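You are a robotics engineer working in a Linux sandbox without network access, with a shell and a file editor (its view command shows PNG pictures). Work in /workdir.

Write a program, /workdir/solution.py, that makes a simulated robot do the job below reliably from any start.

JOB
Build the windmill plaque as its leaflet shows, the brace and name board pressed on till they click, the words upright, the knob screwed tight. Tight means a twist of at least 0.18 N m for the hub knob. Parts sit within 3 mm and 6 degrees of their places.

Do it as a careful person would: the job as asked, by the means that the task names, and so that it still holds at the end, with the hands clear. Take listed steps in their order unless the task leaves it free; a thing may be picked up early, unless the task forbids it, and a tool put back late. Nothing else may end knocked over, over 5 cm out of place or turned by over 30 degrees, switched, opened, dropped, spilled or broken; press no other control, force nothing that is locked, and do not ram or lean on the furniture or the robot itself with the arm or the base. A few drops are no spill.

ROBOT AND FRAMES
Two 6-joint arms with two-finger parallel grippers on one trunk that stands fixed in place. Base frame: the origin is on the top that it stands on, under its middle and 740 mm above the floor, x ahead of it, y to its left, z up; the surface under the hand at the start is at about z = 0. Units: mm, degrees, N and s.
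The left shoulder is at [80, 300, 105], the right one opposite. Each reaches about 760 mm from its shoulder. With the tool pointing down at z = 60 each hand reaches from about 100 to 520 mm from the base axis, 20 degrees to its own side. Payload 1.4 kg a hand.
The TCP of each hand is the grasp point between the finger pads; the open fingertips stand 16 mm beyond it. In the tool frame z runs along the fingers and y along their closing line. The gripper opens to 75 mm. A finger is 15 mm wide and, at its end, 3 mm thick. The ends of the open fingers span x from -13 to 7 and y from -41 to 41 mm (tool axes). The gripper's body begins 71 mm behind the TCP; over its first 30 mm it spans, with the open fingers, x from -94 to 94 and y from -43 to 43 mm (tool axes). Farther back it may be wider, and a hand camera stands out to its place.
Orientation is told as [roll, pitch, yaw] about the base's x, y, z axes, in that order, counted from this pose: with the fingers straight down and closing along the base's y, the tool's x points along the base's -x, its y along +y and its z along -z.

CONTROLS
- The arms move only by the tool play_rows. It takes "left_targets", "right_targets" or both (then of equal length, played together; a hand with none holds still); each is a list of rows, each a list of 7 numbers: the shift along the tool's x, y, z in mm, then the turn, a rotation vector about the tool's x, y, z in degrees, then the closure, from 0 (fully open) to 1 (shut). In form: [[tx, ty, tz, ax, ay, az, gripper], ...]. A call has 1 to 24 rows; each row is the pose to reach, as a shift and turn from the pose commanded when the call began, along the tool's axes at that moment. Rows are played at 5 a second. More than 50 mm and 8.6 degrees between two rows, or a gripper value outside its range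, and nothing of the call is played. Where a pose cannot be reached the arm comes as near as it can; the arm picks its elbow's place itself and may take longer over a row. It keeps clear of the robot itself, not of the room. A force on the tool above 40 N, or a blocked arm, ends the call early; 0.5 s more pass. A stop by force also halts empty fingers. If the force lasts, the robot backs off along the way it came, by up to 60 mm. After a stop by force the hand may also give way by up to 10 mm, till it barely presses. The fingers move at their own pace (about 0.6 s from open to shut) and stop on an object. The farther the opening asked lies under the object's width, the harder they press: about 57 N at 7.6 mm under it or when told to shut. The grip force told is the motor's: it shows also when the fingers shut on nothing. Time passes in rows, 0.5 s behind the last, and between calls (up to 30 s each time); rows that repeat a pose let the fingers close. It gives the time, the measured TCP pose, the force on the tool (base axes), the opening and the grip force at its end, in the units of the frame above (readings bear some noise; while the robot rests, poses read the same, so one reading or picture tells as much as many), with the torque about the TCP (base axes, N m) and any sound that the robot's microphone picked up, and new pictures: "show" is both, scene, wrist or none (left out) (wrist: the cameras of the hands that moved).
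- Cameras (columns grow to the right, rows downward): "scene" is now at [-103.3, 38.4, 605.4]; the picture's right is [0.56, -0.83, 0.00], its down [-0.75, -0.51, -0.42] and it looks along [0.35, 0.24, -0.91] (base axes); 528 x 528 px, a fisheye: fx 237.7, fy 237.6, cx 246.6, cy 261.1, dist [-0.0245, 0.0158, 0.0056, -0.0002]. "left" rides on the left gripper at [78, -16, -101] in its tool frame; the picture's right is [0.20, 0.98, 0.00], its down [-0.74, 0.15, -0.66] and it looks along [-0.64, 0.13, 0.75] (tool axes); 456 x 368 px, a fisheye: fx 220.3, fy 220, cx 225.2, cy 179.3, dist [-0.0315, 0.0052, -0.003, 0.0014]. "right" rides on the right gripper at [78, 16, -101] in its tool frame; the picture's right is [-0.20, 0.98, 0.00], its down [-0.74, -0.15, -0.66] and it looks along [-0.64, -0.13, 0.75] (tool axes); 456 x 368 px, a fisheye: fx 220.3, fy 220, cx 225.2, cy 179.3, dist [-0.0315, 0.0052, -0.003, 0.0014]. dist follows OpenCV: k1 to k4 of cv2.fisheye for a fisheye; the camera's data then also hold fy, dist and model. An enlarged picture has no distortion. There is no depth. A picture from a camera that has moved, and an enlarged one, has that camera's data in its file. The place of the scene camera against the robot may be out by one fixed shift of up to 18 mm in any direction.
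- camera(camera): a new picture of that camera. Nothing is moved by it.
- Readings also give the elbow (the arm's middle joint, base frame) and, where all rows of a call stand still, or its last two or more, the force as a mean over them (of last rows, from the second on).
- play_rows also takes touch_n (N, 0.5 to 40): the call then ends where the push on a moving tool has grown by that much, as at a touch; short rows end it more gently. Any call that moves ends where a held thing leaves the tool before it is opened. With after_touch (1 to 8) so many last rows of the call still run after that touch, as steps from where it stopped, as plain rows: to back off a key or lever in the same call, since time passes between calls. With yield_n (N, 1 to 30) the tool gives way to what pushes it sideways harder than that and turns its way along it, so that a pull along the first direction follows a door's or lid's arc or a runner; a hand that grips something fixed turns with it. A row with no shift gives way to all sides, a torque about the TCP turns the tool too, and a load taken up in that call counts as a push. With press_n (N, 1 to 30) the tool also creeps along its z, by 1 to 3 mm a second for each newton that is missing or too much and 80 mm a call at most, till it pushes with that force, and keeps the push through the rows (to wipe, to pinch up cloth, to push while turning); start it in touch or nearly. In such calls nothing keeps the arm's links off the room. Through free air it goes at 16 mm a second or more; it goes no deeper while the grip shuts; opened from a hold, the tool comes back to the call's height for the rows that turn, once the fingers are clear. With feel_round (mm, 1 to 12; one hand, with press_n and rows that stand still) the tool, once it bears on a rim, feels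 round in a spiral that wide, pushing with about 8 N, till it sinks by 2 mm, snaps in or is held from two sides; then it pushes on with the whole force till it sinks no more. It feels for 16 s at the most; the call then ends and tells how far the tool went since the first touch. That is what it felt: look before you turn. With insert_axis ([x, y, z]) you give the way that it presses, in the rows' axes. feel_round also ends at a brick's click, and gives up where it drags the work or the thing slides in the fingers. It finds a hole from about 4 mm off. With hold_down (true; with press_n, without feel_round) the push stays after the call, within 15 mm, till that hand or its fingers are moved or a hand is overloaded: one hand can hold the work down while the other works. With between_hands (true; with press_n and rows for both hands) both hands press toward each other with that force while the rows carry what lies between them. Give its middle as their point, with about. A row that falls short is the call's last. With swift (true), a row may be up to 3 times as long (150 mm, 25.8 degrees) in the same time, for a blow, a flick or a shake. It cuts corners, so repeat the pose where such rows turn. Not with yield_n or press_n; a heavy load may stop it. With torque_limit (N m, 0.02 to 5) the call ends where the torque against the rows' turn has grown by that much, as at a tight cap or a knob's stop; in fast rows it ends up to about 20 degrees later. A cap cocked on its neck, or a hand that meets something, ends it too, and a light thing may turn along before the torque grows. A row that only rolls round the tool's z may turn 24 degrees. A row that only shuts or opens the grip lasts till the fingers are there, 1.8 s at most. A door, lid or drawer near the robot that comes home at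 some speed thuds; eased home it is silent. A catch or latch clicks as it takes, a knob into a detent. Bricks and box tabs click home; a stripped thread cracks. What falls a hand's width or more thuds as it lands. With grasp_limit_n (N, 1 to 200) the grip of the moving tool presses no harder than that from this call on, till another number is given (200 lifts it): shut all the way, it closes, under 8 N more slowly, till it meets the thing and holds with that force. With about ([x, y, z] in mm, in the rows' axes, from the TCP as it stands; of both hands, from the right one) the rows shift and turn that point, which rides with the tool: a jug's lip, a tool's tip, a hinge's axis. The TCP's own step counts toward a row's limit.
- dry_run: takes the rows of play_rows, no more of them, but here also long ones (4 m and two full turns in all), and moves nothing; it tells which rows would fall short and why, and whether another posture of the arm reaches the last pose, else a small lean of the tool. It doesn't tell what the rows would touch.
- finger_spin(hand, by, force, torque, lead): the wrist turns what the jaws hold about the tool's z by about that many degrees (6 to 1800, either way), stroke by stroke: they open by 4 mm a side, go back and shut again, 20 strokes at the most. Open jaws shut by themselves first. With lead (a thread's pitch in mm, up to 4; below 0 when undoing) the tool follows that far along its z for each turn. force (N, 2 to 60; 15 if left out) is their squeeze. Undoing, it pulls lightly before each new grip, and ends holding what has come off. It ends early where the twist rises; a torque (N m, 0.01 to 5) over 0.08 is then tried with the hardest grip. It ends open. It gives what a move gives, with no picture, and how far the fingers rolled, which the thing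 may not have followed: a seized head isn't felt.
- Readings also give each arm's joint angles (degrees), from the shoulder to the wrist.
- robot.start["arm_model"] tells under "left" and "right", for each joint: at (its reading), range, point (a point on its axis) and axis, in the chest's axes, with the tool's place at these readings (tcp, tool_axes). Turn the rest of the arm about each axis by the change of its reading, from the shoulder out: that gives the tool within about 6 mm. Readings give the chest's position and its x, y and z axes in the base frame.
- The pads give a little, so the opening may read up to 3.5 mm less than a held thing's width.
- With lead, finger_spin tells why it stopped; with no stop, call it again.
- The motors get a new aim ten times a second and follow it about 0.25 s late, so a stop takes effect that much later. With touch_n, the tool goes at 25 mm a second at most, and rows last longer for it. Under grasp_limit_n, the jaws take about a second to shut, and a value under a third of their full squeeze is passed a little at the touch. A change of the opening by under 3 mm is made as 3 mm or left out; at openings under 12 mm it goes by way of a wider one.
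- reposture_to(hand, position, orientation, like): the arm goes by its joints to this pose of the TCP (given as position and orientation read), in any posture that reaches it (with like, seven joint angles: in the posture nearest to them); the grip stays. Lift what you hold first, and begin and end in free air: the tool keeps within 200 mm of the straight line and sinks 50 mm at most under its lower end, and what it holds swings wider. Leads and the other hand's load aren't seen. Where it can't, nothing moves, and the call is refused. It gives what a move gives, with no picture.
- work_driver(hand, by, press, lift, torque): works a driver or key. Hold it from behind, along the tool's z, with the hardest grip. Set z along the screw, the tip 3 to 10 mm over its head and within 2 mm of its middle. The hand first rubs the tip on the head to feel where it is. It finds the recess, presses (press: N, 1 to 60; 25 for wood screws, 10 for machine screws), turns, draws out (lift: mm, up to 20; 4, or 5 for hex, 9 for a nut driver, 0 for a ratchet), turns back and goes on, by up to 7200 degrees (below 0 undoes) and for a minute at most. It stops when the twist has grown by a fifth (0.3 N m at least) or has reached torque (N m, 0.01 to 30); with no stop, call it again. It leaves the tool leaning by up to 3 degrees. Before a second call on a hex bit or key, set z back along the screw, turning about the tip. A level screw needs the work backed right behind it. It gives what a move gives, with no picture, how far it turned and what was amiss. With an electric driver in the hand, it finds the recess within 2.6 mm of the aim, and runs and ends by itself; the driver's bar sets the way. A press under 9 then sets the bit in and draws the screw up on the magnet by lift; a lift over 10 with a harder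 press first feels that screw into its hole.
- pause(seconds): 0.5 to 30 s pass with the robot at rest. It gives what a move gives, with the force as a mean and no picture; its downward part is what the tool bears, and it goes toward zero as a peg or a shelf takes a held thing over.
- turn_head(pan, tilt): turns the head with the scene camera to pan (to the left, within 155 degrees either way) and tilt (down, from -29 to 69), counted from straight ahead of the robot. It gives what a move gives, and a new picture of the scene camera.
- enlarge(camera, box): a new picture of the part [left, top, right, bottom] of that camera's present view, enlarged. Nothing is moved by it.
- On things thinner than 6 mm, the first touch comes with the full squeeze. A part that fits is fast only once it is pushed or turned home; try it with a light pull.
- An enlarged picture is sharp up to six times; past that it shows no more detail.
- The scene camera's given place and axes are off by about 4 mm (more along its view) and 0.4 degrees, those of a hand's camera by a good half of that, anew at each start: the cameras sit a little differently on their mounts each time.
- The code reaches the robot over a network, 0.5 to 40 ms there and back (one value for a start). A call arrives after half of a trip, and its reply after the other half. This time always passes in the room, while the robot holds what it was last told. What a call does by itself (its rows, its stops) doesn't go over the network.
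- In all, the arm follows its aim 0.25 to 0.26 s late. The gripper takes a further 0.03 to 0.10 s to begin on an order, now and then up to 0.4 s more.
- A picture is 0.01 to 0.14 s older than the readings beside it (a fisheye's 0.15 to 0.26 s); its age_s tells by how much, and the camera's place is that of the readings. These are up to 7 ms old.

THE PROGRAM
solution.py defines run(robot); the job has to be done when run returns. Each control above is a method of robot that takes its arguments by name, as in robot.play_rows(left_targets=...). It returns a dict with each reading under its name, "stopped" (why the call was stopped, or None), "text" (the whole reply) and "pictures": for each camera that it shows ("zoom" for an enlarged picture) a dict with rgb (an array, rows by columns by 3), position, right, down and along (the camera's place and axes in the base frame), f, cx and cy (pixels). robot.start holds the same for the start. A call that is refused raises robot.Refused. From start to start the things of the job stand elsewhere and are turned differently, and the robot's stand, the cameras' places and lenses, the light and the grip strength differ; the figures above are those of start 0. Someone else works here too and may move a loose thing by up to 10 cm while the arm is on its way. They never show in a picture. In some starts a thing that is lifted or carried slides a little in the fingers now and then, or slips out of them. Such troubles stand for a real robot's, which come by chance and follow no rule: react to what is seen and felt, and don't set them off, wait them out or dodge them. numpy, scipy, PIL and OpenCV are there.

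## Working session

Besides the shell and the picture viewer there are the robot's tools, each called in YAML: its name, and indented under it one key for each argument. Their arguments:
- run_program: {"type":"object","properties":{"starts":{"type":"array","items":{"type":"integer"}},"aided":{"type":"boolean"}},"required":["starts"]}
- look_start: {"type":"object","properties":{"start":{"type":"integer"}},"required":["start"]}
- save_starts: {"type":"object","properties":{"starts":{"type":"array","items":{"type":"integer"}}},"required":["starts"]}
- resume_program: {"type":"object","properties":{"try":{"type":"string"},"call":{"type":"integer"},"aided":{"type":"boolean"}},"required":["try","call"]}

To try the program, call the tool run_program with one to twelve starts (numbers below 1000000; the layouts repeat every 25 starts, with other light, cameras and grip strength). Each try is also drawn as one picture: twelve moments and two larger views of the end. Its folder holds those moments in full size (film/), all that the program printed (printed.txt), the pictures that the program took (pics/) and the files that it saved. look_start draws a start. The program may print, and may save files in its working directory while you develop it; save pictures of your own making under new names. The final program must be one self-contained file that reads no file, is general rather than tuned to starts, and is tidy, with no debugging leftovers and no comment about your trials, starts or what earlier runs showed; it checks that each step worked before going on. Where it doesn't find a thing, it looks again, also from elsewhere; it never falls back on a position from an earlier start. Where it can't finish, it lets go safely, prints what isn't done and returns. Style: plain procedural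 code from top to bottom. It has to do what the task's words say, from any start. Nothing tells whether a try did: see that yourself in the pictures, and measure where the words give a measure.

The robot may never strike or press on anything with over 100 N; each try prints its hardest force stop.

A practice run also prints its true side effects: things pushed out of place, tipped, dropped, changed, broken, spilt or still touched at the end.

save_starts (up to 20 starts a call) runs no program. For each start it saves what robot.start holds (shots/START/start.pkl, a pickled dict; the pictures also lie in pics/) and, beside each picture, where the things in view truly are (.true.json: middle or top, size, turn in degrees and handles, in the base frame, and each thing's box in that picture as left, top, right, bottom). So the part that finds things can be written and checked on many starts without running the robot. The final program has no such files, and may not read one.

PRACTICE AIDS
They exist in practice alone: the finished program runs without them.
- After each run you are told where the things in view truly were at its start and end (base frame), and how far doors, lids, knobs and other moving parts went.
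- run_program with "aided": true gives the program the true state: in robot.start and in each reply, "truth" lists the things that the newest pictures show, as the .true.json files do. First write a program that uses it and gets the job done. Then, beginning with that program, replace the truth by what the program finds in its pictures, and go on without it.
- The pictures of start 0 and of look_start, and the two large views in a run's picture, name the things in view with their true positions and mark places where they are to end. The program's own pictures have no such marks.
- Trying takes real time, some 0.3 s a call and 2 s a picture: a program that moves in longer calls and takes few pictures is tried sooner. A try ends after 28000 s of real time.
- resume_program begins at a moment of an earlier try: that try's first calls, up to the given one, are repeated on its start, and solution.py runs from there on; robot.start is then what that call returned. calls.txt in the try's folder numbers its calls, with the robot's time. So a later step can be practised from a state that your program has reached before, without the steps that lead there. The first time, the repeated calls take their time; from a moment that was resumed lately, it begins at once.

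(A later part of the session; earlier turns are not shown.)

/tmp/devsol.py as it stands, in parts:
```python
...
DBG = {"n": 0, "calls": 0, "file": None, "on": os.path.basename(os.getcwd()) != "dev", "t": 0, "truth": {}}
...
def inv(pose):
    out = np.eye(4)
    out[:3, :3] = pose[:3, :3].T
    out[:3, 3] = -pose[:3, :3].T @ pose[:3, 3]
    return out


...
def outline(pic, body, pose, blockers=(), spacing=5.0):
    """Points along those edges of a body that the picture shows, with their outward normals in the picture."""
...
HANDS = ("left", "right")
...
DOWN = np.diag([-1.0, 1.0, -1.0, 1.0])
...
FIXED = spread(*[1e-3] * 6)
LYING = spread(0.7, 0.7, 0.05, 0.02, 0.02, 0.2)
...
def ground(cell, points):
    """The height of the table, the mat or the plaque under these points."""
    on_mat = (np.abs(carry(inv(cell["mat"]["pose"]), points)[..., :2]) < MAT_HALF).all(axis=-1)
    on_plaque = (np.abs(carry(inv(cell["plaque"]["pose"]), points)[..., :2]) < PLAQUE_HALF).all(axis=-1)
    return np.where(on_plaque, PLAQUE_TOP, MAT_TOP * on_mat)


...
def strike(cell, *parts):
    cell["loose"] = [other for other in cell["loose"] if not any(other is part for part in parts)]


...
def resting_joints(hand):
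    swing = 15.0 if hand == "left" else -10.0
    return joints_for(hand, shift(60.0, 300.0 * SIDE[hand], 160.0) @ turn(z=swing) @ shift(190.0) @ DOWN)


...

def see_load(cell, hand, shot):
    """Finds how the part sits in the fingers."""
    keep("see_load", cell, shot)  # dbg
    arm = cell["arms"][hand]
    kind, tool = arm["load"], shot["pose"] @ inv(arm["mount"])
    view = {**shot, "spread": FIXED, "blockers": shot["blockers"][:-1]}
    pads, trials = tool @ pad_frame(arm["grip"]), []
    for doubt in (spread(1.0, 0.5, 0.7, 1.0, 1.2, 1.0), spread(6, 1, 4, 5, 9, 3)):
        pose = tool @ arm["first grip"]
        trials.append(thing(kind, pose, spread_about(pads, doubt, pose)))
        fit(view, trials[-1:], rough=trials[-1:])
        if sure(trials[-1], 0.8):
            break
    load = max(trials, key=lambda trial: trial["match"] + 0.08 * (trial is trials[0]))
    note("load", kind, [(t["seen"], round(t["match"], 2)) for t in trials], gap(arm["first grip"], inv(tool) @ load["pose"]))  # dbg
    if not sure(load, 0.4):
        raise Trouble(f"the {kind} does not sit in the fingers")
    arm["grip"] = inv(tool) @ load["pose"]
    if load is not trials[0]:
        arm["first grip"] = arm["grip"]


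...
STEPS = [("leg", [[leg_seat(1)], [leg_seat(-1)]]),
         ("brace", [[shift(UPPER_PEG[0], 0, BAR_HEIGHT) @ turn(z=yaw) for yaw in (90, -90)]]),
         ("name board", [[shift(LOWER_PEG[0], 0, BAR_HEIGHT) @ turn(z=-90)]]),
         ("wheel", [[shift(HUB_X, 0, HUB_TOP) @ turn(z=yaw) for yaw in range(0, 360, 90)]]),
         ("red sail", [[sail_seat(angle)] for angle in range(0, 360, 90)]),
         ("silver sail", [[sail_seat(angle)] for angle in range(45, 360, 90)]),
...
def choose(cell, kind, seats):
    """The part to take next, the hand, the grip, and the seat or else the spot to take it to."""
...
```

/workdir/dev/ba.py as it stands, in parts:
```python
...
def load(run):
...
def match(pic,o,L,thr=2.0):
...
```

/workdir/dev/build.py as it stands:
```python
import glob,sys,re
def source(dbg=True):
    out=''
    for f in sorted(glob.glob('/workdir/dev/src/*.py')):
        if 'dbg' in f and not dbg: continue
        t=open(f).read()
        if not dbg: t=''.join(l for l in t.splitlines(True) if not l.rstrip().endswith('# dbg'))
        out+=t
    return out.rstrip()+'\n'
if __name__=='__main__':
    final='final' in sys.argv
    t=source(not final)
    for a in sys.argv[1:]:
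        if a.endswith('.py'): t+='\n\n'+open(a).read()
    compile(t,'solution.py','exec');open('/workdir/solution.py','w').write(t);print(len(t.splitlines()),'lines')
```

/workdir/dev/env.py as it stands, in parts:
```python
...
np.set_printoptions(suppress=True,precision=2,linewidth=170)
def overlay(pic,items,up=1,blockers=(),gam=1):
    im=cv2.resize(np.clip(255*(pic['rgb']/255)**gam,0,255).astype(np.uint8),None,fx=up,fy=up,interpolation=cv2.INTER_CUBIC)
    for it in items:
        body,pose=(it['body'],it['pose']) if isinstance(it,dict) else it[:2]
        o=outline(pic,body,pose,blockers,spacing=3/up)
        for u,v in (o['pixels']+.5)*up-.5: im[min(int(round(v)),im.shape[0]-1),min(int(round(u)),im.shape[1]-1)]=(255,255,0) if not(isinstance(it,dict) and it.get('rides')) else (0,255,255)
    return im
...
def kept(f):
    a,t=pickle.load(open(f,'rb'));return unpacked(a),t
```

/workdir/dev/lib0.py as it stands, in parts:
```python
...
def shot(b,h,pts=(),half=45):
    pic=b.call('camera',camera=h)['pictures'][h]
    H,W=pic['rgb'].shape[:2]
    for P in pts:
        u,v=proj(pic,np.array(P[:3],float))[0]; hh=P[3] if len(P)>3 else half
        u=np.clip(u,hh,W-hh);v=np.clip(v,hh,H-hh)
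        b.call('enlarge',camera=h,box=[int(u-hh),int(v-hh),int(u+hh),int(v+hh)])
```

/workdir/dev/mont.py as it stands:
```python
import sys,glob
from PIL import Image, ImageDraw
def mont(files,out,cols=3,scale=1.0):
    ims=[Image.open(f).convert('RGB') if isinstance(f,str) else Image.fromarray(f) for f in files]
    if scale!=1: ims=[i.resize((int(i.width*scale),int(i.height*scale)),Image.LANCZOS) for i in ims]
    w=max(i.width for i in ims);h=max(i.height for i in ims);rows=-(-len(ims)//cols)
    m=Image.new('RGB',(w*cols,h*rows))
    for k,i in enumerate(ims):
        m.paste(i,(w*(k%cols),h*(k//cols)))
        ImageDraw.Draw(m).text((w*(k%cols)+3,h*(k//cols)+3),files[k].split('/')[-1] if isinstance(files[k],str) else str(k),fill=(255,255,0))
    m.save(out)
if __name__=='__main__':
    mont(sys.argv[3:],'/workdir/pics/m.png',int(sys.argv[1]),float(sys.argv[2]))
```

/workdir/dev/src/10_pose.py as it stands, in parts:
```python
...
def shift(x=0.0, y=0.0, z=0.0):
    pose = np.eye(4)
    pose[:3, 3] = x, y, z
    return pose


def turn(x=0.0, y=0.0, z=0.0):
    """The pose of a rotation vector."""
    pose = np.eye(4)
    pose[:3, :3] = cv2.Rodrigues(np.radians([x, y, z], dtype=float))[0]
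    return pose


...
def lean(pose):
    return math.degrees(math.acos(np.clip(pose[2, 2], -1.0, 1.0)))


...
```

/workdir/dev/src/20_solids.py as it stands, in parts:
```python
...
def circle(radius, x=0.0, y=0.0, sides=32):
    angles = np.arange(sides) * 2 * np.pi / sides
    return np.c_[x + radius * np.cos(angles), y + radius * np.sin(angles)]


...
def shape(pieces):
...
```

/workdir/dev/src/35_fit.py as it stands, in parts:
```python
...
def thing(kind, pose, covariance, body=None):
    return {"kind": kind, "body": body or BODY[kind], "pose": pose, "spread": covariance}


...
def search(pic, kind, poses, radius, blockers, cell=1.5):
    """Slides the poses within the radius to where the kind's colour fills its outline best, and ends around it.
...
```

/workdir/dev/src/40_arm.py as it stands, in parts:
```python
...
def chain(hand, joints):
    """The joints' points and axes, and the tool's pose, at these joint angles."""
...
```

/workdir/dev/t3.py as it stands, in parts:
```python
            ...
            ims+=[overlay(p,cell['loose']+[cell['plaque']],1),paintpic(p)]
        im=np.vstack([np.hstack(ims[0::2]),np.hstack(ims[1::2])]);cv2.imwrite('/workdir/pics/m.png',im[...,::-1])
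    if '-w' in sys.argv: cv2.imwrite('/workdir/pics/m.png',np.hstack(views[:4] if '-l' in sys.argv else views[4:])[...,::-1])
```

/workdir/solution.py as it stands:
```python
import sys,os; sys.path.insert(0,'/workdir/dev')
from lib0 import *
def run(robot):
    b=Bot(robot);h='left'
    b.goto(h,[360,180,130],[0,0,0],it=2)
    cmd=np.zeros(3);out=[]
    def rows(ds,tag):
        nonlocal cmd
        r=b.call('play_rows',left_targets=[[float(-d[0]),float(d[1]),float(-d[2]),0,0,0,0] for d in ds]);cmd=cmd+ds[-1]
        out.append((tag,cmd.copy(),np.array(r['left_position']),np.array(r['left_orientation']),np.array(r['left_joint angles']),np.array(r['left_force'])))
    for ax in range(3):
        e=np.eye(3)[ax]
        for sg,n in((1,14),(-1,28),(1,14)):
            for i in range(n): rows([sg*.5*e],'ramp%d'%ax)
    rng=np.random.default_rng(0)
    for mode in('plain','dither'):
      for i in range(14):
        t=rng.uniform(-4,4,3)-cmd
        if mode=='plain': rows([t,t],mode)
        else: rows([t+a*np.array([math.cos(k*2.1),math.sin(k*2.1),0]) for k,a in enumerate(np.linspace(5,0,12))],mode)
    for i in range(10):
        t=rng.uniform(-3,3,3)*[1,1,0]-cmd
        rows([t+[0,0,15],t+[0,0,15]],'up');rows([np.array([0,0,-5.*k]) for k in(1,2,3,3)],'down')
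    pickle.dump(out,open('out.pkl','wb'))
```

```bash
. /workdir/dev/rc; ls ../shots | tr '\n' ' '; ls ../shots/3 ../shots/3/pics; cat > t5.py <<'E'
from env import *
import json,env
DBG['say']='-v' in sys.argv
NAMES={'tower leg':'leg','tower brace':'brace','red name board':'name board','slotted wheel':'wheel','red windmill sail':'red sail','silver windmill sail':'silver sail','white hub cover':'cover','hub knob':'knob'}
def truth(n):
    T={}
    for f in glob.glob(f'/workdir/shots/{n}/**/*.true.json',recursive=True):
        j=json.load(open(f));j=j if isinstance(j,list) else j['things']
        for t in j: T[(t['name'],tuple(t['centre']))]=t
    return list(T.values())
def fake(n):
    T=truth(n);pl=[t for t in T if t['name']=='pallet plaque'][0]
    cell=dict(arms={},mounted=[],loose=[],reading={})
    for h in HANDS:
        cell['arms'][h]={'hand':h,'error':np.zeros(17),'load':None,'closure':0}
        tool=chain(h,resting_joints(h))[2]
        cell['reading'].update({h+'_position':tool[:3,3],h+'_orientation':Rotation.from_matrix((tool@DOWN)[:3,:3]).as_euler('xyz',degrees=True),h+'_width':75})
    P=shift(*pl['centre'][:2],25)@turn(z=pl['yaw']+90)
    cell['plaque']=thing('plaque',P,LYING);cell['mat']=thing('mat',shift(340 if n==10 else P[0,3],P[1,3],9),FIXED)
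    cell['leaflet']=thing('leaflet',cell['mat']['pose']@shift(205,-10,-9),FIXED)
    for t in T:
        if t['name'] in NAMES:
            k=NAMES[t['name']];cell['loose'].append(thing(k,shift(*t['centre'][:2],max(t['centre'][2]-t['size'][2]/2,ground(cell,np.array(t['centre']))))@turn(z=t['yaw']),FIXED))
    return cell
if __name__=='__main__':
  for n in [int(a) for a in sys.argv[1:] if a.isdigit()]:
    cell=fake(n);t0=time.time();out=[]
    for kind,places in STEPS:
        places=list(places)
        for i in range(9):
            if not places: break
            if not any(p['kind']==kind for p in cell['loose']): out.append(kind+':MISSING');break
            try: part,hand,grip,seat,spot=choose(cell,kind,[s for p in places for s in p])
            except Trouble as e: out.append(kind.upper()+':FAIL'+str([p['pose'][:2,3] for p in cell['loose'] if p['kind']==kind]));break
            g=inv(grip);sl=lean(g@DOWN)
            out.append('%s%s%s%s'%(kind[:2],hand[0].upper(),'%d'%round(sl) if sl>1 else '','>' if seat is None else ''))
            strike(cell,part)
            if seat is None: cell['loose'].append({**part,'pose':spot,'relayed':True})
            else:
                cell['mounted'].append({**part,'seat':seat,'pose':cell['plaque']['pose']@seat});places=[p for p in places if not any(e is seat for e in p)]
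    print(n,cell['plaque']['pose'][:2,3],' '.join(out),'%.0fs'%(time.time()-t0),flush=True)
E
(python3 t5.py 0 1 2 3 4 5 6 7 8 9 > /tmp/a.txt 2>&1 & python3 t5.py 10 11 12 13 14 15 16 17 18 19 > /tmp/b.txt 2>&1; wait); cat /tmp/a.txt /tmp/b.txt
```

```text
0 1 10 11 12 13 14 15 16 17 18 19 2 3 4 5 6 7 8 9 ../shots/3:
pics
start.pkl

../shots/3/pics:
000_left.json
000_left.png
000_left.true.json
000_right.json
000_right.png
000_right.true.json
000_scene.json
000_scene.png
000_scene.true.json
0 [334. 199.] leL leL brL naL whL12 reL reL reL reR12> reL siL siL12 siR> siL siR12> siL coL12 knL 2s
1 [340. -20.] leL leL brL naL whL12 reR12 reR12 reR reR siR12 siR siR siR coL12 knL> knR 2s
2 [ 340. -119.] leL leR12 brR naL> naR whL24 reR reR12 reR reR> reR12 siR siR siR12 siR coL24 knR 2s
3 [295. 236.] leL leL12 brL naL whL12 reL reL reL12 reR> reL siL siL siL siR> siL coL knL 2s
4 [340. -70.] leL leL brR12 naL> naR whL24 reR12 reR reR reR32> reR12 siR siR siR12 siR coR24 knR 2s
5 [ 340. -120.] leL leR12 brR naL12 whL24 reR reR reR12 reR siR siR siR12 siR7 coR12 knL> knR 2s
6 [ 340. -120.] leL leR12 brR naL24> naR whL24 reR reR reR reR siR siR siR12 siR12 coR knR 2s
7 [340. -20.] leL leL brL naL> naL whL12 reR12 reR12 reR reR siR12 siR siR12 siR coR12 knR 2s
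8 [293. 224.] leL leL12 brL naL whL reL reL reL reR> reL siL siL12 siL12 siR> siL coL knob:MISSING 2s
9 [ 340. -120.] leL leR12 brR naL> naR whL24 reR reR reR12 reR24> reR siR siR siR12 siR12 coR12 knR 2s
10 [359. 193.] leL LEG:FAIL[array([430., 335.])] brL naL whL reL reL reL12 reR> reL siL siL12 siR24 siR> siL coL knL> knL 4s
11 [333. 171.] leL leL brL naL12 whL12 reL reL reR> reL reR> reL siL siL12 siR24 siR> siL coL knL 2s
12 [ 334. -111.] leL leR12 brR naL> naR whL24 reR reR12 reR reR> reR12 siR siR12 siR siR coR12 knL> knR 3s
13 [343. -22.] leL leL brL naL whL12 reR12 reR12 reR24 reR24> reL12 siR12 siR siR siR14 coR12 knL> knR 3s
14 [290. 230.] leL leL12 brL naL whL reL reL reL reL> reL siL siL siL12 siR> siL coL knL 2s
15 [ 340. -120.] leL leL> leR brR naL12 whL24 reR reR reR reR siR siR siR12 siR12 coR12 knR 2s
16 [336. -70.] leL leR12 brL12 naL whL24 reR12 reR12 reR reR12 siR siR siR siR> siR12 coR12 knR 2s
17 [339. -78.] leL leR12 brR12 naR whL24 reR12 reR12 reR12 reR siR siR siR12 siR12 coL24 knR 2s
18 [ 330. -119.] leL leR12 brR naL12 whL24 reR reR reR reR siR siR siR12 siR coR12 knR 2s
19 [340. -20.] leL leL brL naL whL12 reR12 reR12 reR reR14 siR12 siR siR siR12 coL12 knL> knR 2s
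```

```bash
. /workdir/dev/rc; cd /workdir; python3 dev/build.py
```

```text
1847 lines
```

run_program:
  starts: [1]

```text
start 1: the program ran to its end; ended at 709 s after 666 calls; force stops 0; side effects: none; picture: runs/012_start1/film.png
truly, at the start (base frame, mm): pallet plaque middle [340.0, -20.0, 52.0], turned -90.0 degrees; tower leg middle [430.0, 181.0, 15.0], turned -1.0 degrees; tower leg middle [430.0, 135.0, 15.0], turned 1.0 degrees; slotted wheel middle [477.0, 385.0, 17.0], turned 150.0 degrees; red windmill sail middle [201.0, -196.0, 19.0], turned 1.0 degrees; silver windmill sail middle [479.0, -220.0, 19.0], turned -85.0 degrees; red windmill sail middle [221.0, -350.0, 19.0], turned -87.0 degrees; silver windmill sail middle [307.0, -220.0, 19.0], turned -89.0 degrees; red windmill sail middle [307.0, -350.0, 19.0], turned -91.0 degrees; silver windmill sail middle [258.0, -444.0, 19.0], turned 179.0 degrees; red windmill sail middle [393.0, -220.0, 19.0], turned -95.0 degrees; silver windmill sail middle [409.0, -366.0, 19.0], turned 3.0 degrees; white hub cover middle [216.0, 358.0, 15.0], turned -103.0 degrees; tower brace middle [305.0, 175.0, 15.0], turned -86.0 degrees; red name board middle [290.0, 320.0, 15.0], turned -93.0 degrees; hub knob middle [167.0, 156.0, 20.0], turned -110.0 degrees
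truly, at the end (base frame, mm): pallet plaque middle [340.0, -20.0, 52.0], turned -90.0 degrees; tower leg middle [272.0, 12.0, 31.0], turned -15.0 degrees; tower leg middle [272.0, -50.0, 31.0], turned 16.0 degrees; slotted wheel middle [380.0, -20.0, 63.0], turned 90.0 degrees; red windmill sail middle [380.0, -79.0, 69.0], turned -91.0 degrees; silver windmill sail middle [338.0, 22.0, 69.0], turned 135.0 degrees; red windmill sail middle [441.0, -14.0, 72.0], turned 4.0 degrees; silver windmill sail middle [423.0, -62.0, 69.0], turned -45.0 degrees; red windmill sail middle [381.0, 37.0, 73.0], turned 88.0 degrees; silver windmill sail middle [338.0, -62.0, 69.0], turned -134.0 degrees; red windmill sail middle [321.0, -19.0, 69.0], turned 179.0 degrees; silver windmill sail middle [422.0, 23.0, 70.0], turned 45.0 degrees; white hub cover middle [365.0, -19.0, 93.0], turned 148.0 degrees; tower brace middle [262.0, -20.0, 43.0], turned -90.0 degrees; red name board middle [214.0, -20.0, 43.0], turned 90.0 degrees; hub knob middle [144.0, -16.0, 15.0], turned -114.0 degrees
```

```bash
cd /workdir/runs/012_start1; ls; du -sh .; grep -vE "guess|fitted|lag |register|route" log.txt | cut -c1-230 | sed -n 1,135p
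```

```text
calls.txt
film
film.png
keep
log.txt
pics
printed.txt
replies.pkl
solution.py
812M	.
[3] board mat [350. -30.] 0.00 0.4041113 0.8511883
[3] mat [339.95 -35.16] -0.45 146 0.93
[7] board leaflet [549.94   3.26] -0.45 0.40043816 0.7897796
[7] board plaque [334.95 -35.16] -0.45 0.79628044 1.0
[7] plaque [329.91 -35.02] -0.46 0.89 [np.float32(9.983861e-05), np.float32(0.8878553)] 0.61 leaflet [543.1   10.09] 0.91
[10] fingers left 0.77 [ 0.51  0.22 -0.09  0.28 -0.16 -0.4 ]
[11] camera left [ -9.86 -10.71  -1.04   1.27   0.88  -0.19] plaque 223 0.99
[15] fingers right 0.80 [ 1.43 -1.85 -3.08 -0.21  0.05  0.33]
[16] camera right [-15.16 -12.4   -1.42   0.52  -2.23   1.35] plaque 180 0.62
[16] plan leg [np.float64(4.7), np.float64(4.9)] [465.29 367.07   9.  ] left direct
[20] camera left [-1.8   0.52  2.51 -1.15 -0.72  0.43] plaque 0 0.00
[20] TROUBLE the leg is not where it was seen
[20] plan leg [np.float64(4.9)] [421.57 165.66   8.99] left direct
[23] camera left [ 0.35 -0.94 -0.63  0.21  0.09 -0.13] plaque 102 0.95
[23] examined leg [421.87 165.27   9.01] -1.47 0.35 271 0.84 [-0.    0.01 -0.   -0.   -0.   -0.  ]
[23] facing leg [(np.float64(7.914543890183972), np.int64(62)), (np.float64(0.4514894070832626), np.int64(46))]
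[23] plan leg [np.float64(-1.1)] [421.87 165.27   9.01] left direct
[27] camera left [0.3  0.53 0.2  0.09 0.02 0.02] plaque 91 0.92
[27] examined leg [421.88 165.23   8.89] -1.49 0.51 282 0.87 [-0.01  0.02  0.02 -0.01 -0.   -0.  ]
[33] picked leg [ 0.04  0.05 -0.54 -0.18  0.17  0.2 ] 12.90
[37] camera left [ 0.54 -0.39 -2.33  0.69 -0.02 -0.04] plaque 229 0.85
[37] load leg [(128, np.float64(0.87))] [ 0.04 -0.11 -0.29 -0.71 -0.19 -0.18]
[37] off seat [ 0.53  2.78 41.89  1.72 -0.02 -0.11]
[40] camera left [ 0.31 -0.08  0.07  0.12  0.01 -0.03] plaque 193 0.88
[40] load leg [(133, np.float64(0.86))] [ 0.07 -0.07 -0.45 -0.68 -0.26 -0.2 ]
[40] off seat [ 0.22  0.67 25.19 -0.19 -0.24  0.02]
[42] down 16.00 [-0.47 -0.35 16.45 -0.09 -0.26 -0.08] [-0.8, 1.1, 0.4] None
[43] down 10.00 [-0.8   0.03  9.37 -0.06 -0.17 -0.08] [0.9, -1.5, 1.1] None
[44] down 4.00 [-1.02 -0.1   4.19 -0.06 -0.17 -0.08] [0.5, 0.1, 0.4] None
[45] down -2 [-0.94 -0.15 -0.11 -0.25 -0.11  0.02] [0.0, -1.4, 7.2] None
[47] camera left [ 0.3   0.31  0.42 -0.07 -0.09  0.09] plaque 171 0.91
[47] load leg [(141, np.float64(0.87))] [ 0.08 -0.06 -0.22 -0.44 -0.13 -0.21]
[47] off seat [ 0.43  0.23  0.52 -0.58 -0.02  0.18]
[53] camera left [-0.36 -0.54 -0.79  0.2   0.09 -0.05] plaque 291 0.83
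[53] verify leg 192 0.89 [-0.07  0.59  0.28  1.57  0.21  0.34]
[53] hunt leg [416.   118.84   9.  ] 2.38
[55] camera left [-1.5   0.46  0.47 -0.09 -0.4   0.16] plaque 139 0.91
[55] plan leg [np.float64(5.6)] [421.89 119.01   9.  ] left direct
[58] camera left [-0.05 -0.55  0.1  -0.21  0.08 -0.23] plaque 185 0.63
[58] examined leg [421.53 119.32   9.  ] 0.47 0.29 270 0.86 [-0.    0.01 -0.   -0.   -0.   -0.  ]
[58] facing leg [(np.float64(7.614246305872182), np.int64(61)), (np.float64(0.6265289472497028), np.int64(46))]
[58] plan leg [np.float64(-0.4)] [421.53 119.32   9.  ] left direct
[62] camera left [ 0.71  0.13 -0.25  0.03 -0.02  0.01] plaque 180 0.87
[62] examined leg [421.53 119.35   8.87] 0.49 0.48 282 0.87 [-0.01  0.01  0.03 -0.01 -0.   -0.  ]
[68] picked leg [-0.02 -0.33  0.18  0.26 -0.16 -0.05] 12.90
[72] camera left [ 0.55 -0.94 -2.26  0.7   0.23 -0.02] plaque 239 0.82
[72] load leg [(133, np.float64(0.87))] [ 0.17 -0.16 -0.37 -0.69 -0.09 -0.01]
[72] off seat [-1.25  0.6  38.31  1.51  0.51 -0.31]
[75] camera left [ 0.01  0.26 -0.79  0.1   0.1  -0.02] plaque 228 0.88
[75] load leg [(136, np.float64(0.88))] [ 0.21 -0.18 -0.46 -0.75 -0.06  0.  ]
[75] off seat [ 0.01  1.5  25.59  0.17 -0.16  0.22]
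[79] down 16.00 [-0.33  0.8  15.68 -0.07 -0.02  0.22] [0.7, -1.6, 0.9] None
[80] down 10.00 [-0.94 -0.21 11.08 -0.07 -0.02  0.12] [-0.5, 0.1, 1.3] None
[81] down 4.00 [-0.56  0.5   4.29 -0.07 -0.02  0.22] [1.0, -2.2, 1.7] None
[82] down -2 [-0.87  0.58 -0.39 -0.1   0.08  0.23] [2.4, -2.9, 3.5] None
[84] camera left [ 0.84 -0.05  0.62 -0.03 -0.09  0.06] plaque 197 0.73
[84] load leg [(142, np.float64(0.88))] [ 0.26 -0.03 -0.02 -0.73  0.26 -0.19]
[84] off seat [-0.23  0.58  0.1  -0.29  0.27  0.59]
[90] camera left [-0.3  -0.42 -0.11  0.1   0.15 -0.06] plaque 276 0.82
[90] verify leg 208 0.91 [-0.54  0.51  0.57  1.28  1.1   0.61]
[90] plan brace [np.float64(1.3)] [296.87 159.87   8.96] left direct
[93] camera left [-1.23 -0.44  0.04 -0.15 -0.76 -0.05] plaque 66 0.93
[93] examined brace [296.67 159.77   8.66] 93.56 0.54 241 0.92 [ 0.01 -0.    0.04  0.    0.   -0.  ]
[93] plan brace [np.float64(-4.6)] [296.67 159.77   8.66] left direct
[97] camera left [ 0.56  0.05  0.28 -0.02 -0.09  0.15] plaque 41 0.87
[97] examined brace [292.69 159.62   8.65] 89.63 0.57 261 0.41 [ 0.02  0.   -0.   -0.   -0.    0.  ]
[97] TROUBLE the brace is not where it was seen
[97] hunt brace [455.   352.84   9.  ] 5.55
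[99] camera left [-1.86  0.14  1.28 -0.39 -0.15 -0.09] plaque 1 0.32
[99] hunt brace [317.    79.84   9.  ] 1.17
[101] camera left [-1.38  0.44 -0.12  0.16 -0.13 -0.11] plaque 197 0.86
[101] plan brace [np.float64(1.4)] [388.12 149.25   8.94] left direct
[104] camera left [ 0.95 -0.72 -0.52 -0.02 -0.21  0.03] plaque 120 0.84
[104] examined brace [388.43 149.04   8.57] 96.94 0.56 246 0.94 [ 0.   -0.01  0.05  0.01 -0.    0.  ]
[104] plan brace [np.float64(-4.6)] [388.43 149.04   8.57] left direct
[108] camera left [0.58 0.78 0.   0.06 0.09 0.1 ] plaque 95 0.80
[108] examined brace [388.47 148.96   8.41] 96.92 0.56 260 0.92 [-0.01 -0.    0.05  0.   -0.    0.  ]
[112] picked brace [ 0.27 -0.05  0.21  0.05 -0.05 -0.09] 13.30
[116] camera left [-1.2   0.4  -1.3   0.13 -0.33  0.04] plaque 304 0.97
[116] load brace [(149, np.float64(0.84))] [-0.54 -0.06  0.14  0.23 -0.04 -0.27]
[116] off seat [-0.28  1.67 29.85 -0.16 -0.21  0.29]
[119] camera left [ 0.09  0.01  0.07  0.06 -0.07 -0.01] plaque 283 0.96
[119] load brace [(155, np.float64(0.78)), (164, np.float64(0.65))] [-0.46 -0.1  -0.28 -0.05 -0.1  -0.27]
[119] off seat [ 0.69  0.1  14.35  0.43 -0.13  0.4 ]
[123] down 4.00 [-0.05  0.02  6.5  -0.17 -0.31 -0.1 ] [2.5, -5.0, 6.5] None
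[125] camera left [ 0.28  0.24  0.04 -0.03 -0.03  0.09] plaque 278 0.96
[125] load brace [(156, np.float64(0.75)), (154, np.float64(0.75))] [-0.55 -0.06  0.13  0.1  -0.07 -0.31]
[125] off seat [ 0.43  0.21  6.27 -0.17 -0.17  0.06]
[128] camera left [-0.18 -0.   -0.39  0.05 -0.03  0.01] plaque 279 0.96
[128] load brace [(159, np.float64(0.73)), (158, np.float64(0.71))] [-0.48 -0.08 -0.26  0.06 -0.16 -0.27]
[128] off seat [ 0.11  0.88 11.88 -0.02 -0.12  0.01]
[131] down 4.00 [-0.31  0.18  6.27 -0.12 -0.12  0.01] [0.3, -4.0, 7.1] None
[132] down -2 [-0.79 -0.61  0.23 -0.32 -0.31 -0.09] [-0.7, 1.4, 4.7] None
[134] camera left [ 0.66  0.11  0.33 -0.03  0.01  0.01] plaque 266 0.97
[134] load brace [(159, np.float64(0.75)), (159, np.float64(0.75))] [-0.48 -0.06 -0.24 -0.02  0.06 -0.28]
[134] off seat [ 0.06 -0.46  0.69 -0.14 -0.36 -0.12]
[135] press 5 [-0.05 -0.6  -0.09 -0.26 -0.27 -0.09] [2.8, -5.3, 12.5] 1]
left joints allow a turn about the tool's z of: [90.0, -150.0]
chest position: [0.2, -0.0, 105.0]
chest axes: [[1.0, 0.0, 0.0001], [0.0, 1.0, 0.0], [-0.0001, 0.0, 1.0]]
head pan, tilt: [-2.8, 59.9]
[136] press 8 [ 0.25 -0.4  -0.38 -0.27 -0.27 -0.09] [0.6, -2.5, 14.3] 1]
left joints allow a turn about the tool's z of: [90.0, -150.0]
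chest position: [0.2, -0.0, 105.0]
chest axes: [[1.0, 0.0, 0.0001], [0.0, 1.0, 0.0], [-0.0001, 0.0, 1.0]]
head pan, tilt: [-2.8, 59.9]
[137] press 11 [ 0.06 -0.76 -1.92 -0.37 -0.57 -0.09] [2.2, -4.0, 19.9] ts allow a turn about the tool's z of: [90.0, -150.0]
chest position: [0.2, -0.0, 105.0]
chest axes: [[1.0, 0.0, 0.0002], [0.0, 1.0, 0.0], [-0.0002, 0.0, 1.0]]
head pan, tilt: [-2.8, 59.9]
heard: snap
[138] press 14 [ 0.46  0.25 -2.8  -0.27 -0.57 -0.09] [-0.2, -3.6, 23.0] 1]
left joints allow a turn about the tool's z of: [90.0, -150.0]
chest position: [0.2, -0.0, 105.0]
chest axes: [[1.0, 0.0, 0.0002], [0.0, 1.0, 0.0], [-0.0002, 0.0, 1.0]]
head pan, tilt: [-2.8, 59.9]
[144] camera left [ 0.31  0.3  -0.92  0.01  0.01  0.09] plaque 322 0.91
[144] verify brace 230 0.84 [ 0.23 -0.29  0.16  0.37 -0.52 -0.11]
[144] plan name board [np.float64(1.6)] [282.68 305.93   8.99] left direct
[148] camera left [ 1.07 -0.94  2.55 -0.81 -0.05 -0.06] plaque 0 0.00
[148] examined name board [282.52 305.58   8.8 ] 86.58 0.81 277 0.90 [-0.05  0.01  0.03 -0.01 -0.02 -0.  ]
[148] facing name board [(0.0, 100), (0.0, 100)]
[148] plan name board [np.float64(-4.4)] [282.52 305.58   8.8 ] left direct
[152] camera left [ 0.59 -0.2   0.76 -0.2  -0.06  0.08] plaque 0 0.00
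[152] examined name board [282.53 305.62   8.8 ] 86.56 0.91 297 0.91 [-0.02 -0.01 -0.01  0.   -0.01 -0.  ]
[156] picked name board [-0.86  0.46 -0.54  0.27  0.24 -0.01] 27.40
[161] camera left [-0.92  0.48 -1.4   0.13 -0.32 -0.06] plaque 250 0.95
[161] load name board [(220, np.float64(0.92))] [ 0.22 -0.38 -0.67  0.63 -0.    0.03]
[161] off seat [-3.16  0.96 29.6   0.67  0.2   0.14]
[164] camera left [-0.55  0.22  0.1   0.02 -0.09 -0.03] plaque 240 0.94
[164] load name board [(229, np.float64(0.92))] [ 0.21 -0.32 -0.58  0.54  0.01  0.01]
[164] off seat [ 0.53  2.28 14.24  0.28 -0.02 -0.23]
[168] down 4.00 [-0.02  0.34  6.81 -0.11 -0.13 -0.03] [2.4, -5.0, 5.8] None
[170] camera left [ 0.6   0.31  0.13  0.   -0.1  -0.01] plaque 244 0.94
[170] load name board [(225, np.float64(0.85))] [ 0.19 -0.22 -0.37  0.3   0.01 -0.01]
```

View /workdir/runs/012_start1/film.png

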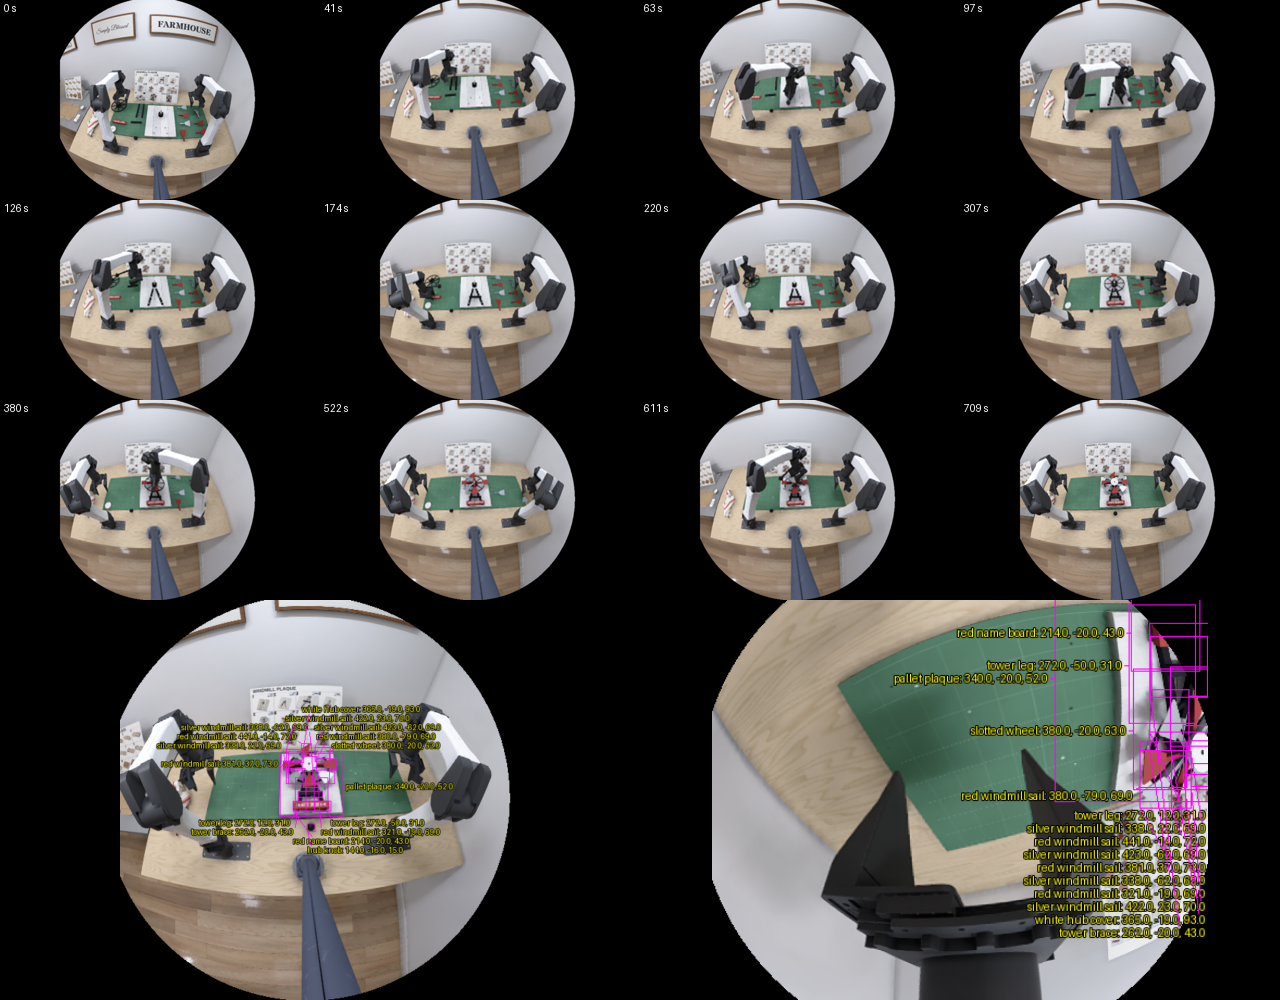

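```bash
cd /workdir/runs/012_start1; du -sh keep pics; cat > /workdir/dev/lg <<'E'
#!/bin/bash
# lg RUN FROM TO [pattern]
python3 - "$@" <<'P'
import sys,re
r,a,b=sys.argv[1],int(sys.argv[2]),int(sys.argv[3]);pat=sys.argv[4] if len(sys.argv)>4 else None
for l in open(f'/workdir/runs/{r}/log.txt'):
    m=re.match(r'\[(\d+)\] (.*)',l)
    if not m or not a<=int(m[1])<=b: continue
    if (re.search(pat,m[2]) if pat else not re.match('guess|fitted|lag |register|route|camera',m[2])):
        print(re.sub(r'np\.\w+\(([^)]*)\)',r'\1',re.sub(r' +',' ',l.rstrip())).replace('[ ','[')[:210])
P
E
chmod +x /workdir/dev/lg; /workdir/dev/lg 012_start1 170 999 'plan|down|off seat|TROUB|verify|picked|facing|stopped|hunt' | cut -c1-130
```

```text
741M	keep
67M	pics
[170] off seat [1.04 0.76 6.82 -0.12 -0.45 0.01]
[173] off seat [1.18 -0.1 12.28 -0.12 -0.06 0.15]
[175] down 4.00 [0.1 -0.6 4.27 -0.22 -0.07 0.25] [1.0, -0.7, 0.1] None
[176] down -2 [0.13 -0.04 0.79 -0.02 -0.17 0.25] [-1.2, 1.3, 3.1] None
[178] off seat [0.16 -0.05 1.14 -0.01 -0.76 0.31]
[188] verify name board 270 0.84 [0.17 -0.24 0.13 0.1 -0.82 0.26]
[188] plan wheel [6.3] [469.77 368.51 9.52] left direct
[192] facing wheel [(6.101210160688921, 55), (6.8962827410016745, 56)]
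[192] plan wheel [-0.9] [470.27 368.77 9.77] left direct
[200] picked wheel [0.26 -0.44 0.91 -0.17 0.29 -0.25] 53.60
[204] off seat [-1.9 -1.16 64.42 0.22 -0.59 -0.1 ]
[207] off seat [-0.25 -0.05 42.4 0.72 0.39 0.06]
[212] down 36.00 [-0.44 1.27 35.81 0.12 0.26 -0.07] [3.5, -2.4, 2.2] None
[213] down 30.00 [0.36 0.95 30.3 0.12 0.26 -0.07] [3.4, -3.5, 1.8] None
[214] down 24.00 [1.05 1.33 24.29 0.11 0.26 0.03] [3.6, -3.7, -0.2] None
[215] down 18.00 [0.44 1.34 18.27 0.02 0.23 0.03] [2.9, -3.7, 1.4] None
[216] down 12.00 [0.32 1.02 13.93 -0.26 0.12 0.03] [3.4, -4.4, 1.9] None
[217] down 6.00 [-0.38 0.15 7.38 -0.5 -0.08 -0.15] [3.4, -2.2, 1.2] None
[218] down -2 [-0.79 -0.13 0.56 -0.49 -0.08 -0.15] [4.6, -3.9, 5.3] None
[220] off seat [0.47 0.42 0.79 -0.62 -0.25 0.04]
[226] verify wheel 1136 0.79 [0.26 0.51 0.72 -0.34 -0.14 -0.06]
[226] plan red sail [inf, inf, inf, 23.8, inf, 20.8] [208.3 -364.5 8.98] right relay
[230] plan red sail [10.3, inf, 5.6, -0.5] [208.95 -365.05 8.43] right direct
[237] picked red sail [0.96 -0.19 1.86 0.14 0.01 0.07] 9.10
[241] off seat [-1.17 -3.82 29.11 -0.54 -0.46 -0.23]
[244] off seat [-0.71 0.6 17.42 -0.12 0.59 0.27]
[249] down 7.00 [-1.38 1.27 8.92 -0.04 0. -0.02] [5.2, 4.0, 5.2] None
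[250] down -2 [-0.77 1.16 5.38 0.33 -0.52 -0.04] [-1.7, -1.1, 9.8] None
[252] off seat [0.56 0.37 6.1 1.32 2.22 -0.21]
[255] off seat [-0.16 0.29 14.69 0.45 3.08 0.17]
[257] down 7.00 [-1.1 0.16 8.06 0.04 0.23 -0.06] [5.3, 3.2, 2.9] None
[258] down -2 [-1.3 0.07 6.31 0.3 -0.28 0.02] [1.4, 0.5, 12.3] None
[260] off seat [0.08 -0.41 9.19 1.38 -2.77 -0.38]
[263] off seat [-0.3 0.8 16.3 -0.17 -0.21 -0.12]
[268] down 7.00 [-0.4 -0.36 7.82 0.13 0.07 -0.24] [2.2, 3.0, 4.6] None
[269] down -2 [-0.38 -0.35 5.49 0.59 -0.46 -0.21] [2.0, 2.6, 13.3] None
[271] off seat [-0.24 0.62 8.5 1.35 -2.25 -0.48]
[274] off seat [-0.5 0.66 15.86 0.16 -0.66 -0.05]
[277] down 7.00 [0.26 -0.47 7.16 -0.19 0.24 0.17] [6.8, 4.9, 6.5] None
[278] down -2 [0.19 -0.35 5.04 0.26 -0.38 0.19] [1.6, 1.0, 12.4] None
[280] off seat [-1.72 -0.69 4.99 1.05 5.73 -1.21]
[286] verify red sail 232 0.78 [-0.19 -0.71 -1.85 1.68 6.27 -0.88]
[286] plan red sail [10.3, inf, 6.1] [294.19 -364.91 8.93] right direct
[289] plan red sail [10.3, inf, 1.3] [294.23 -366.43 7.88] right direct
[299] picked red sail [1.29 0.37 2.09 0.01 0.07 -0.06] 9.10
[304] off seat [-0.65 -4.28 33.32 -0.78 0.27 0.5 ]
[307] off seat [1.94 -1.57 13.73 -0.63 0.29 -0.53]
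[312] down 7.00 [-1.35 0.57 8.03 0.16 0.05 0.05] [5.0, 3.6, 4.4] None
[313] down -2 [-1.12 0.69 5.55 0.62 -0.76 0. ] [3.8, 3.5, 12.5] None
[315] off seat [-0.41 0.67 6.89 -1.46 0.4 -0.88]
[318] off seat [-0.33 0.21 14.26 -2.36 0.51 -0.85]
[323] down 7.00 [0.92 0.51 7.77 -0.29 0.11 -0.06] [1.0, 0.7, 2.0] None
[324] down -2 [0.44 0.84 5.97 0.19 -0.49 -0.1 ] [2.8, 2.3, 11.6] None
[326] off seat [0.53 2. 6.87 -0.24 -0.53 0.12]
[329] off seat [-0.52 0.6 15.39 -1.04 -0.39 0.24]
[332] down 7.00 [0.09 -0.42 7.77 -0.23 -0.03 0.06] [3.4, 4.0, 3.7] None
[333] down -2 [0.13 -0.5 4.46 0.26 -0.44 -0.03] [2.4, 1.6, 12.2] None
[335] off seat [0.83 0.35 6.43 -0.51 0.11 -0.58]
[338] off seat [-0.12 -0.55 14.07 -1.32 1.6 0.13]
[343] down 7.00 [-0.85 0.58 8.1 -0.07 0.11 0.17] [4.4, 3.0, 3.4] None
[344] down -2 [-0.93 0.7 5.57 0.22 -0.38 0.04] [1.6, 2.1, 13.0] None
[346] off seat [1.2 0.06 7.65 1.83 -0.65 -0.87]
[352] verify red sail 233 0.78 [1.02 -1.22 -1.63 -6.25 1.69 0.14]
[352] plan red sail [10.3, inf] [380.98 -235.55 8.99] right direct
[355] plan red sail [26.8, 5.8] [381.51 -234.93 7.33] right direct
[362] picked red sail [0.03 -0.9 1.75 0.16 -0.03 -0.05] 9.10
[366] off seat [-1.93 -1.65 32.57 -0.03 0.29 0.11]
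[369] off seat [0.88 -0.31 18.05 -0.27 -0.39 -0.45]
[371] down 7.00 [0.47 0.66 7.72 0.03 -0.01 -0.37] [0.7, 0.6, 0.4] None
[372] down -2 [0.75 1.1 -0.79 0.03 -0.01 -0.37] [1.7, 1.5, 3.8] None
[374] off seat [0.45 0.62 -0.65 0.27 0.15 -0.37]
[380] verify red sail 274 0.85 [0.69 0.76 -0.92 -0.01 -0.91 -0.5 ]
[380] plan red sail [26.8, 39.1] [190.99 -210.71 8.88] right direct
[383] plan red sail [21.5, 26.1] [189.94 -210.13 8.33] right direct
[392] TROUBLE the right arm does not get there
[392] plan red sail [21.3, 26.1] [189.99 -210.1 8.19] right direct
[401] TROUBLE the right arm does not get there
[401] plan red sail [21.4, 24.6] [188.89 -212.4 8.09] right direct
[411] picked red sail [-4.7 1.17 0.28 -0.17 -0.81 -0.13] 9.10
[415] off seat [-2.75 -5.88 31.99 -1.86 2.6 0.42]
[418] off seat [0.82 0.09 17.2 -0.05 0.35 -0.14]
[423] down 7.00 [0.83 -1.11 8.37 0.23 0.07 -0.1 ] [-0.3, -0.8, 1.5] None
[424] down -2 [0.65 -0.68 -0.96 0.23 0.07 -0.1 ] [0.5, -0.9, 1.1] None
[426] off seat [-0.51 0.76 -0.87 0.15 0.66 -0.06]
[432] verify red sail 289 0.83 [0.06 0.6 -0.98 1.4 0.17 -0.56]
[432] plan silver sail [9.5, 3.4, 4.9, 9.5] [396.42 -381.17 8.86] right direct
[435] plan silver sail [9.5, 5.4, 9.6, -2.1] [396.79 -381.6 8.25] right direct
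[443] picked silver sail [0.15 -0.84 0.73 0.05 -0.09 -0.13] 9.10
[447] off seat [2.4 -2.51 35.85 0.12 0.05 0.02]
[450] off seat [-0.87 1.43 15.4 -0.17 0.1 -0.43]
[455] down 7.00 [-0.87 -0.3 5.98 -0.38 0.16 0.05] [2.3, 2.2, -0.5] None
[456] down -2 [-0.29 0.72 -0.57 -0.18 -0.06 0.05] [2.2, 2.5, 5.6] None
[458] off seat [0.88 -1.01 -0.77 -0.66 -0.08 1.25]
[464] verify silver sail 235 0.72 [0.44 0.55 -1.09 0.59 0.37 0.04]
[464] plan silver sail [9.1, 8.9, 9.1] [467.46 -237.27 8.87] right direct
[468] plan silver sail [9.0, 9.0, 2.8] [467.68 -237.08 8.27] right direct
[475] picked silver sail [-0.34 -0.08 -0.26 -0.25 -0.01 0. ] 9.10
[480] off seat [0.69 -1.2 33.8 -0.01 -1.35 -0.21]
[483] off seat [-2.05 1.13 16.41 -0.1 0.31 -0.13]
[487] down 7.00 [0.62 0.04 6.88 -0.1 0.28 0.27] [0.5, 1.7, 1.3] None
[488] down -2 [0.19 -0.31 -1.38 0.11 0.06 0.27] [2.6, 3.2, 5.0] None
[490] off seat [-3.29 2.54 -1.64 0.38 -8.06 1.35]
[496] verify silver sail 255 0.74 [-1.5 -0.11 -1.92 -0.57 0.75 0.15]
[496] plan silver sail [9.5, 9.6] [209.58 -487.55 3.36] right direct
[500] TROUBLE the silver sail is not where it was seen
[500] plan silver sail [9.6, 8.9] [244.65 -457.95 8.77] right direct
[503] plan silver sail [9.6, 5.3] [245.79 -458.81 7.13] right direct
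[510] picked silver sail [0.07 0.74 0.68 -0.22 0.02 -0.03] 9.10
[514] off seat [0.84 -2.74 34.83 -0.51 0.52 0.36]
[517] off seat [1.24 -2.38 15.89 -0.42 -0.4 -0.4 ]
[520] down 7.00 [-0.68 0.06 7.08 -0.13 0.01 -0.09] [0.7, 0.3, 0.0] None
[521] down -2 [0. 0.96 -1.3 0.01 -0.14 -0.09] [-1.3, -1.3, 2.3] None
[523] off seat [-0.01 0.88 -1.14 0.18 -0.03 -0.02]
[529] verify silver sail 275 0.85 [-0.3 0.86 -1.22 0. -1.42 -0.07]
[529] plan silver sail [15.4, 28.7] [296.24 -235.58 8.82] right direct
[532] plan silver sail [9.8] [296.04 -234.67 8.17] right direct
[542] picked silver sail [-0.52 0.4 0.83 0.03 0.06 0.01] 9.10
[546] off seat [-1.04 -0.69 30.77 2.81 -3.27 -0.69]
[549] off seat [0.34 0.69 15.89 0.22 0.06 -0.1 ]
[552] down 7.00 [0.33 -0.47 7.19 -0.07 0.06 0.19] [3.1, 2.6, 0.5] None
[553] down -2 [0.2 0.64 -1.11 -0.07 0.06 0.29] [4.2, 3.2, 2.2] None
[555] off seat [-0.5 1.02 -1.39 -0.05 -0.14 0.34]
[561] verify silver sail 267 0.82 [-0.35 1.98 -2.93 0.92 2.07 0.85]
[561] plan cover [inf, 19.7] [208.51 343.83 8.98] left relay
[566] plan cover [3.0] [209.38 344.21 7.88] left direct
[573] picked cover [0.48 -0.47 0.09 0.1 0.02 0.03] 54.00
[578] off seat [-1.68 5.34 47.38 1.02 -0.05 0.34]
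[581] off seat [-0.52 0.99 25.89 0.28 0.04 0.16]
[583] down 19.00 [0.38 -0.06 16.88 0. 0.12 -0.28] [2.7, -2.3, 1.2] None
[584] down 13.00 [0.37 0.24 10.97 0. 0.12 -0.28] [4.0, -3.1, 1.1] None
[585] down 7.00 [0.06 0. 9.08 -0.43 -0.35 -0.24] [-2.6, 2.8, 3.0] None
[586] down -2 [0.76 -1.45 6.44 -0.69 -0.49 -0.25] [-3.0, 4.6, 12.5] None
[588] off seat [0.8 -2.25 8.92 1.76 0.62 -0.44]
[591] off seat [0.57 -1.99 25.54 2.73 1.3 -0.33]
[595] down 19.00 [-1.03 0.08 22.15 -0.07 -0.06 -0.01] [1.9, -1.5, 4.1] None
[597] off seat [-1.24 -0.42 21.91 -0.14 0.05 -0.09]
[600] off seat [-0.55 -1.13 28.54 -0.45 0.13 -0.1 ]
[604] down 19.00 [-1. 0.05 21.56 -0.34 -0.25 -0.1 ] [3.3, -2.9, 6.8] None
[606] off seat [-0.7 0.05 22.14 -0.06 -0.65 -0.01]
[609] off seat [0.2 -0.02 28.72 -0.03 -0.13 -0.05]
[612] down 19.00 [0.06 0.99 21.94 0.1 0.05 0.02] [3.5, -3.1, 5.5] None
[614] off seat [-0.48 0.65 21.97 0.16 -0.19 -0.16]
[620] verify cover 200 0.19 [-8.46 -5.59 0.15 -0.86 -2.09 -0.13]
[620] plan knob [inf, 19.8] [158.92 140.18 2.08] left relay
[623] plan knob [inf, 15.4] [165. 141.34 11.08] left relay
[634] picked knob [-0.51 0.09 -0.64 0.12 0.03 0.07] 27.00
[646] plan knob [inf, 48.5] [130. -30. 0.] left relay
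[649] plan knob [inf, 42.5] [133.43 -29.88 0.85] left relay
[653] TROUBLE the knob is not where it was seen
[653] hunt knob [305. -148.16 9. ] 1.83
[657] hunt knob [68. 190.84 9. ] 1.53
[659] hunt knob [608. -655.16 9. ] 1.00
[662] hunt knob [293. -22.16 9. ] 0.95
[665] plan knob [inf, inf] [231.58 -27.32 25.02] None relay
[665] TROUBLE no hand gets at the knob
[665] plan knob [inf, inf] [231.58 -27.32 25.02] None relay
[665] TROUBLE no hand gets at the knob
[665] plan knob [inf, inf] [231.58 -27.32 25.02] None relay
[665] TROUBLE no hand gets at the knob
[665] plan knob [inf, inf] [231.58 -27.32 25.02] None relay
[665] TROUBLE no hand gets at the knob
[665] plan knob [inf, inf] [231.58 -27.32 25.02] None relay
[665] TROUBLE no hand gets at the knob
[665] plan knob [inf, inf] [231.58 -27.32 25.02] None relay
[665] TROUBLE no hand gets at the knob
```

```bash
. /workdir/dev/rc; cat > v1.py <<'E'
from env import *
# v1.py RUN name calls...   : overlay of kept shots
run=sys.argv[1];ims=[]
for c in sys.argv[2:]:
    if not c.isdigit(): continue
    fs=[f for f in sorted(glob.glob(f'../runs/{run}/keep/{int(c):04d}_*')) if any(k in f for k in('see_load','verify','examine'))]
    a,_=kept(fs[-1]);cell,shot=a[:2];h=shot['hand'];arm=cell['arms'][h]
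    items=[cell['plaque'],*cell['mounted']];bl=shot['blockers']
    if 'see_load' in fs[-1]:
        see_load(cell,h,shot);items.append(thing(arm['load'],shot['pose']@inv(arm['mount'])@arm['grip'],FIXED));bl=bl[:-1]
    else: items.append(a[2])
    for pic in shot['pics'][::-1][:2 if '-w' in sys.argv else 1]:
        im=pic['rgb'].copy() if '-r' not in sys.argv else None
        g=0.6
        im=np.clip(255*(pic['rgb']/255)**g,0,255).astype(np.uint8);up=1.5;im=cv2.resize(im,None,fx=up,fy=up,interpolation=cv2.INTER_CUBIC)
        for it in items if '-r' not in sys.argv else []:
            o=outline(pic,it['body'],it['pose'],bl+[(x['body'],x['pose'],.2) for x in items if x is not it],4)
            for u,v in (o['pixels']+.5)*up-.5: cv2.circle(im,(int(round(u)),int(round(v))),0,(0,255,255) if it is items[-1] else (255,255,0),-1)
        cv2.putText(im,c,(5,20),0,.7,(255,0,255),2);ims.append(im)
H=max(i.shape[0] for i in ims);W=max(i.shape[1] for i in ims);n=min(3,len(ims));ims+=[np.zeros((1,1,3),np.uint8)]*(-len(ims)%n)
ims=[np.pad(i,((0,H-i.shape[0]),(0,W-i.shape[1]),(0,0))) for i in ims]
cv2.imwrite('/workdir/pics/m.png',np.vstack([np.hstack(ims[i:i+n]) for i in range(0,len(ims),n)])[...,::-1])
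E
python3 v1.py 012_start1 244 252 286 307 315 369
```

```text
(no output)
```

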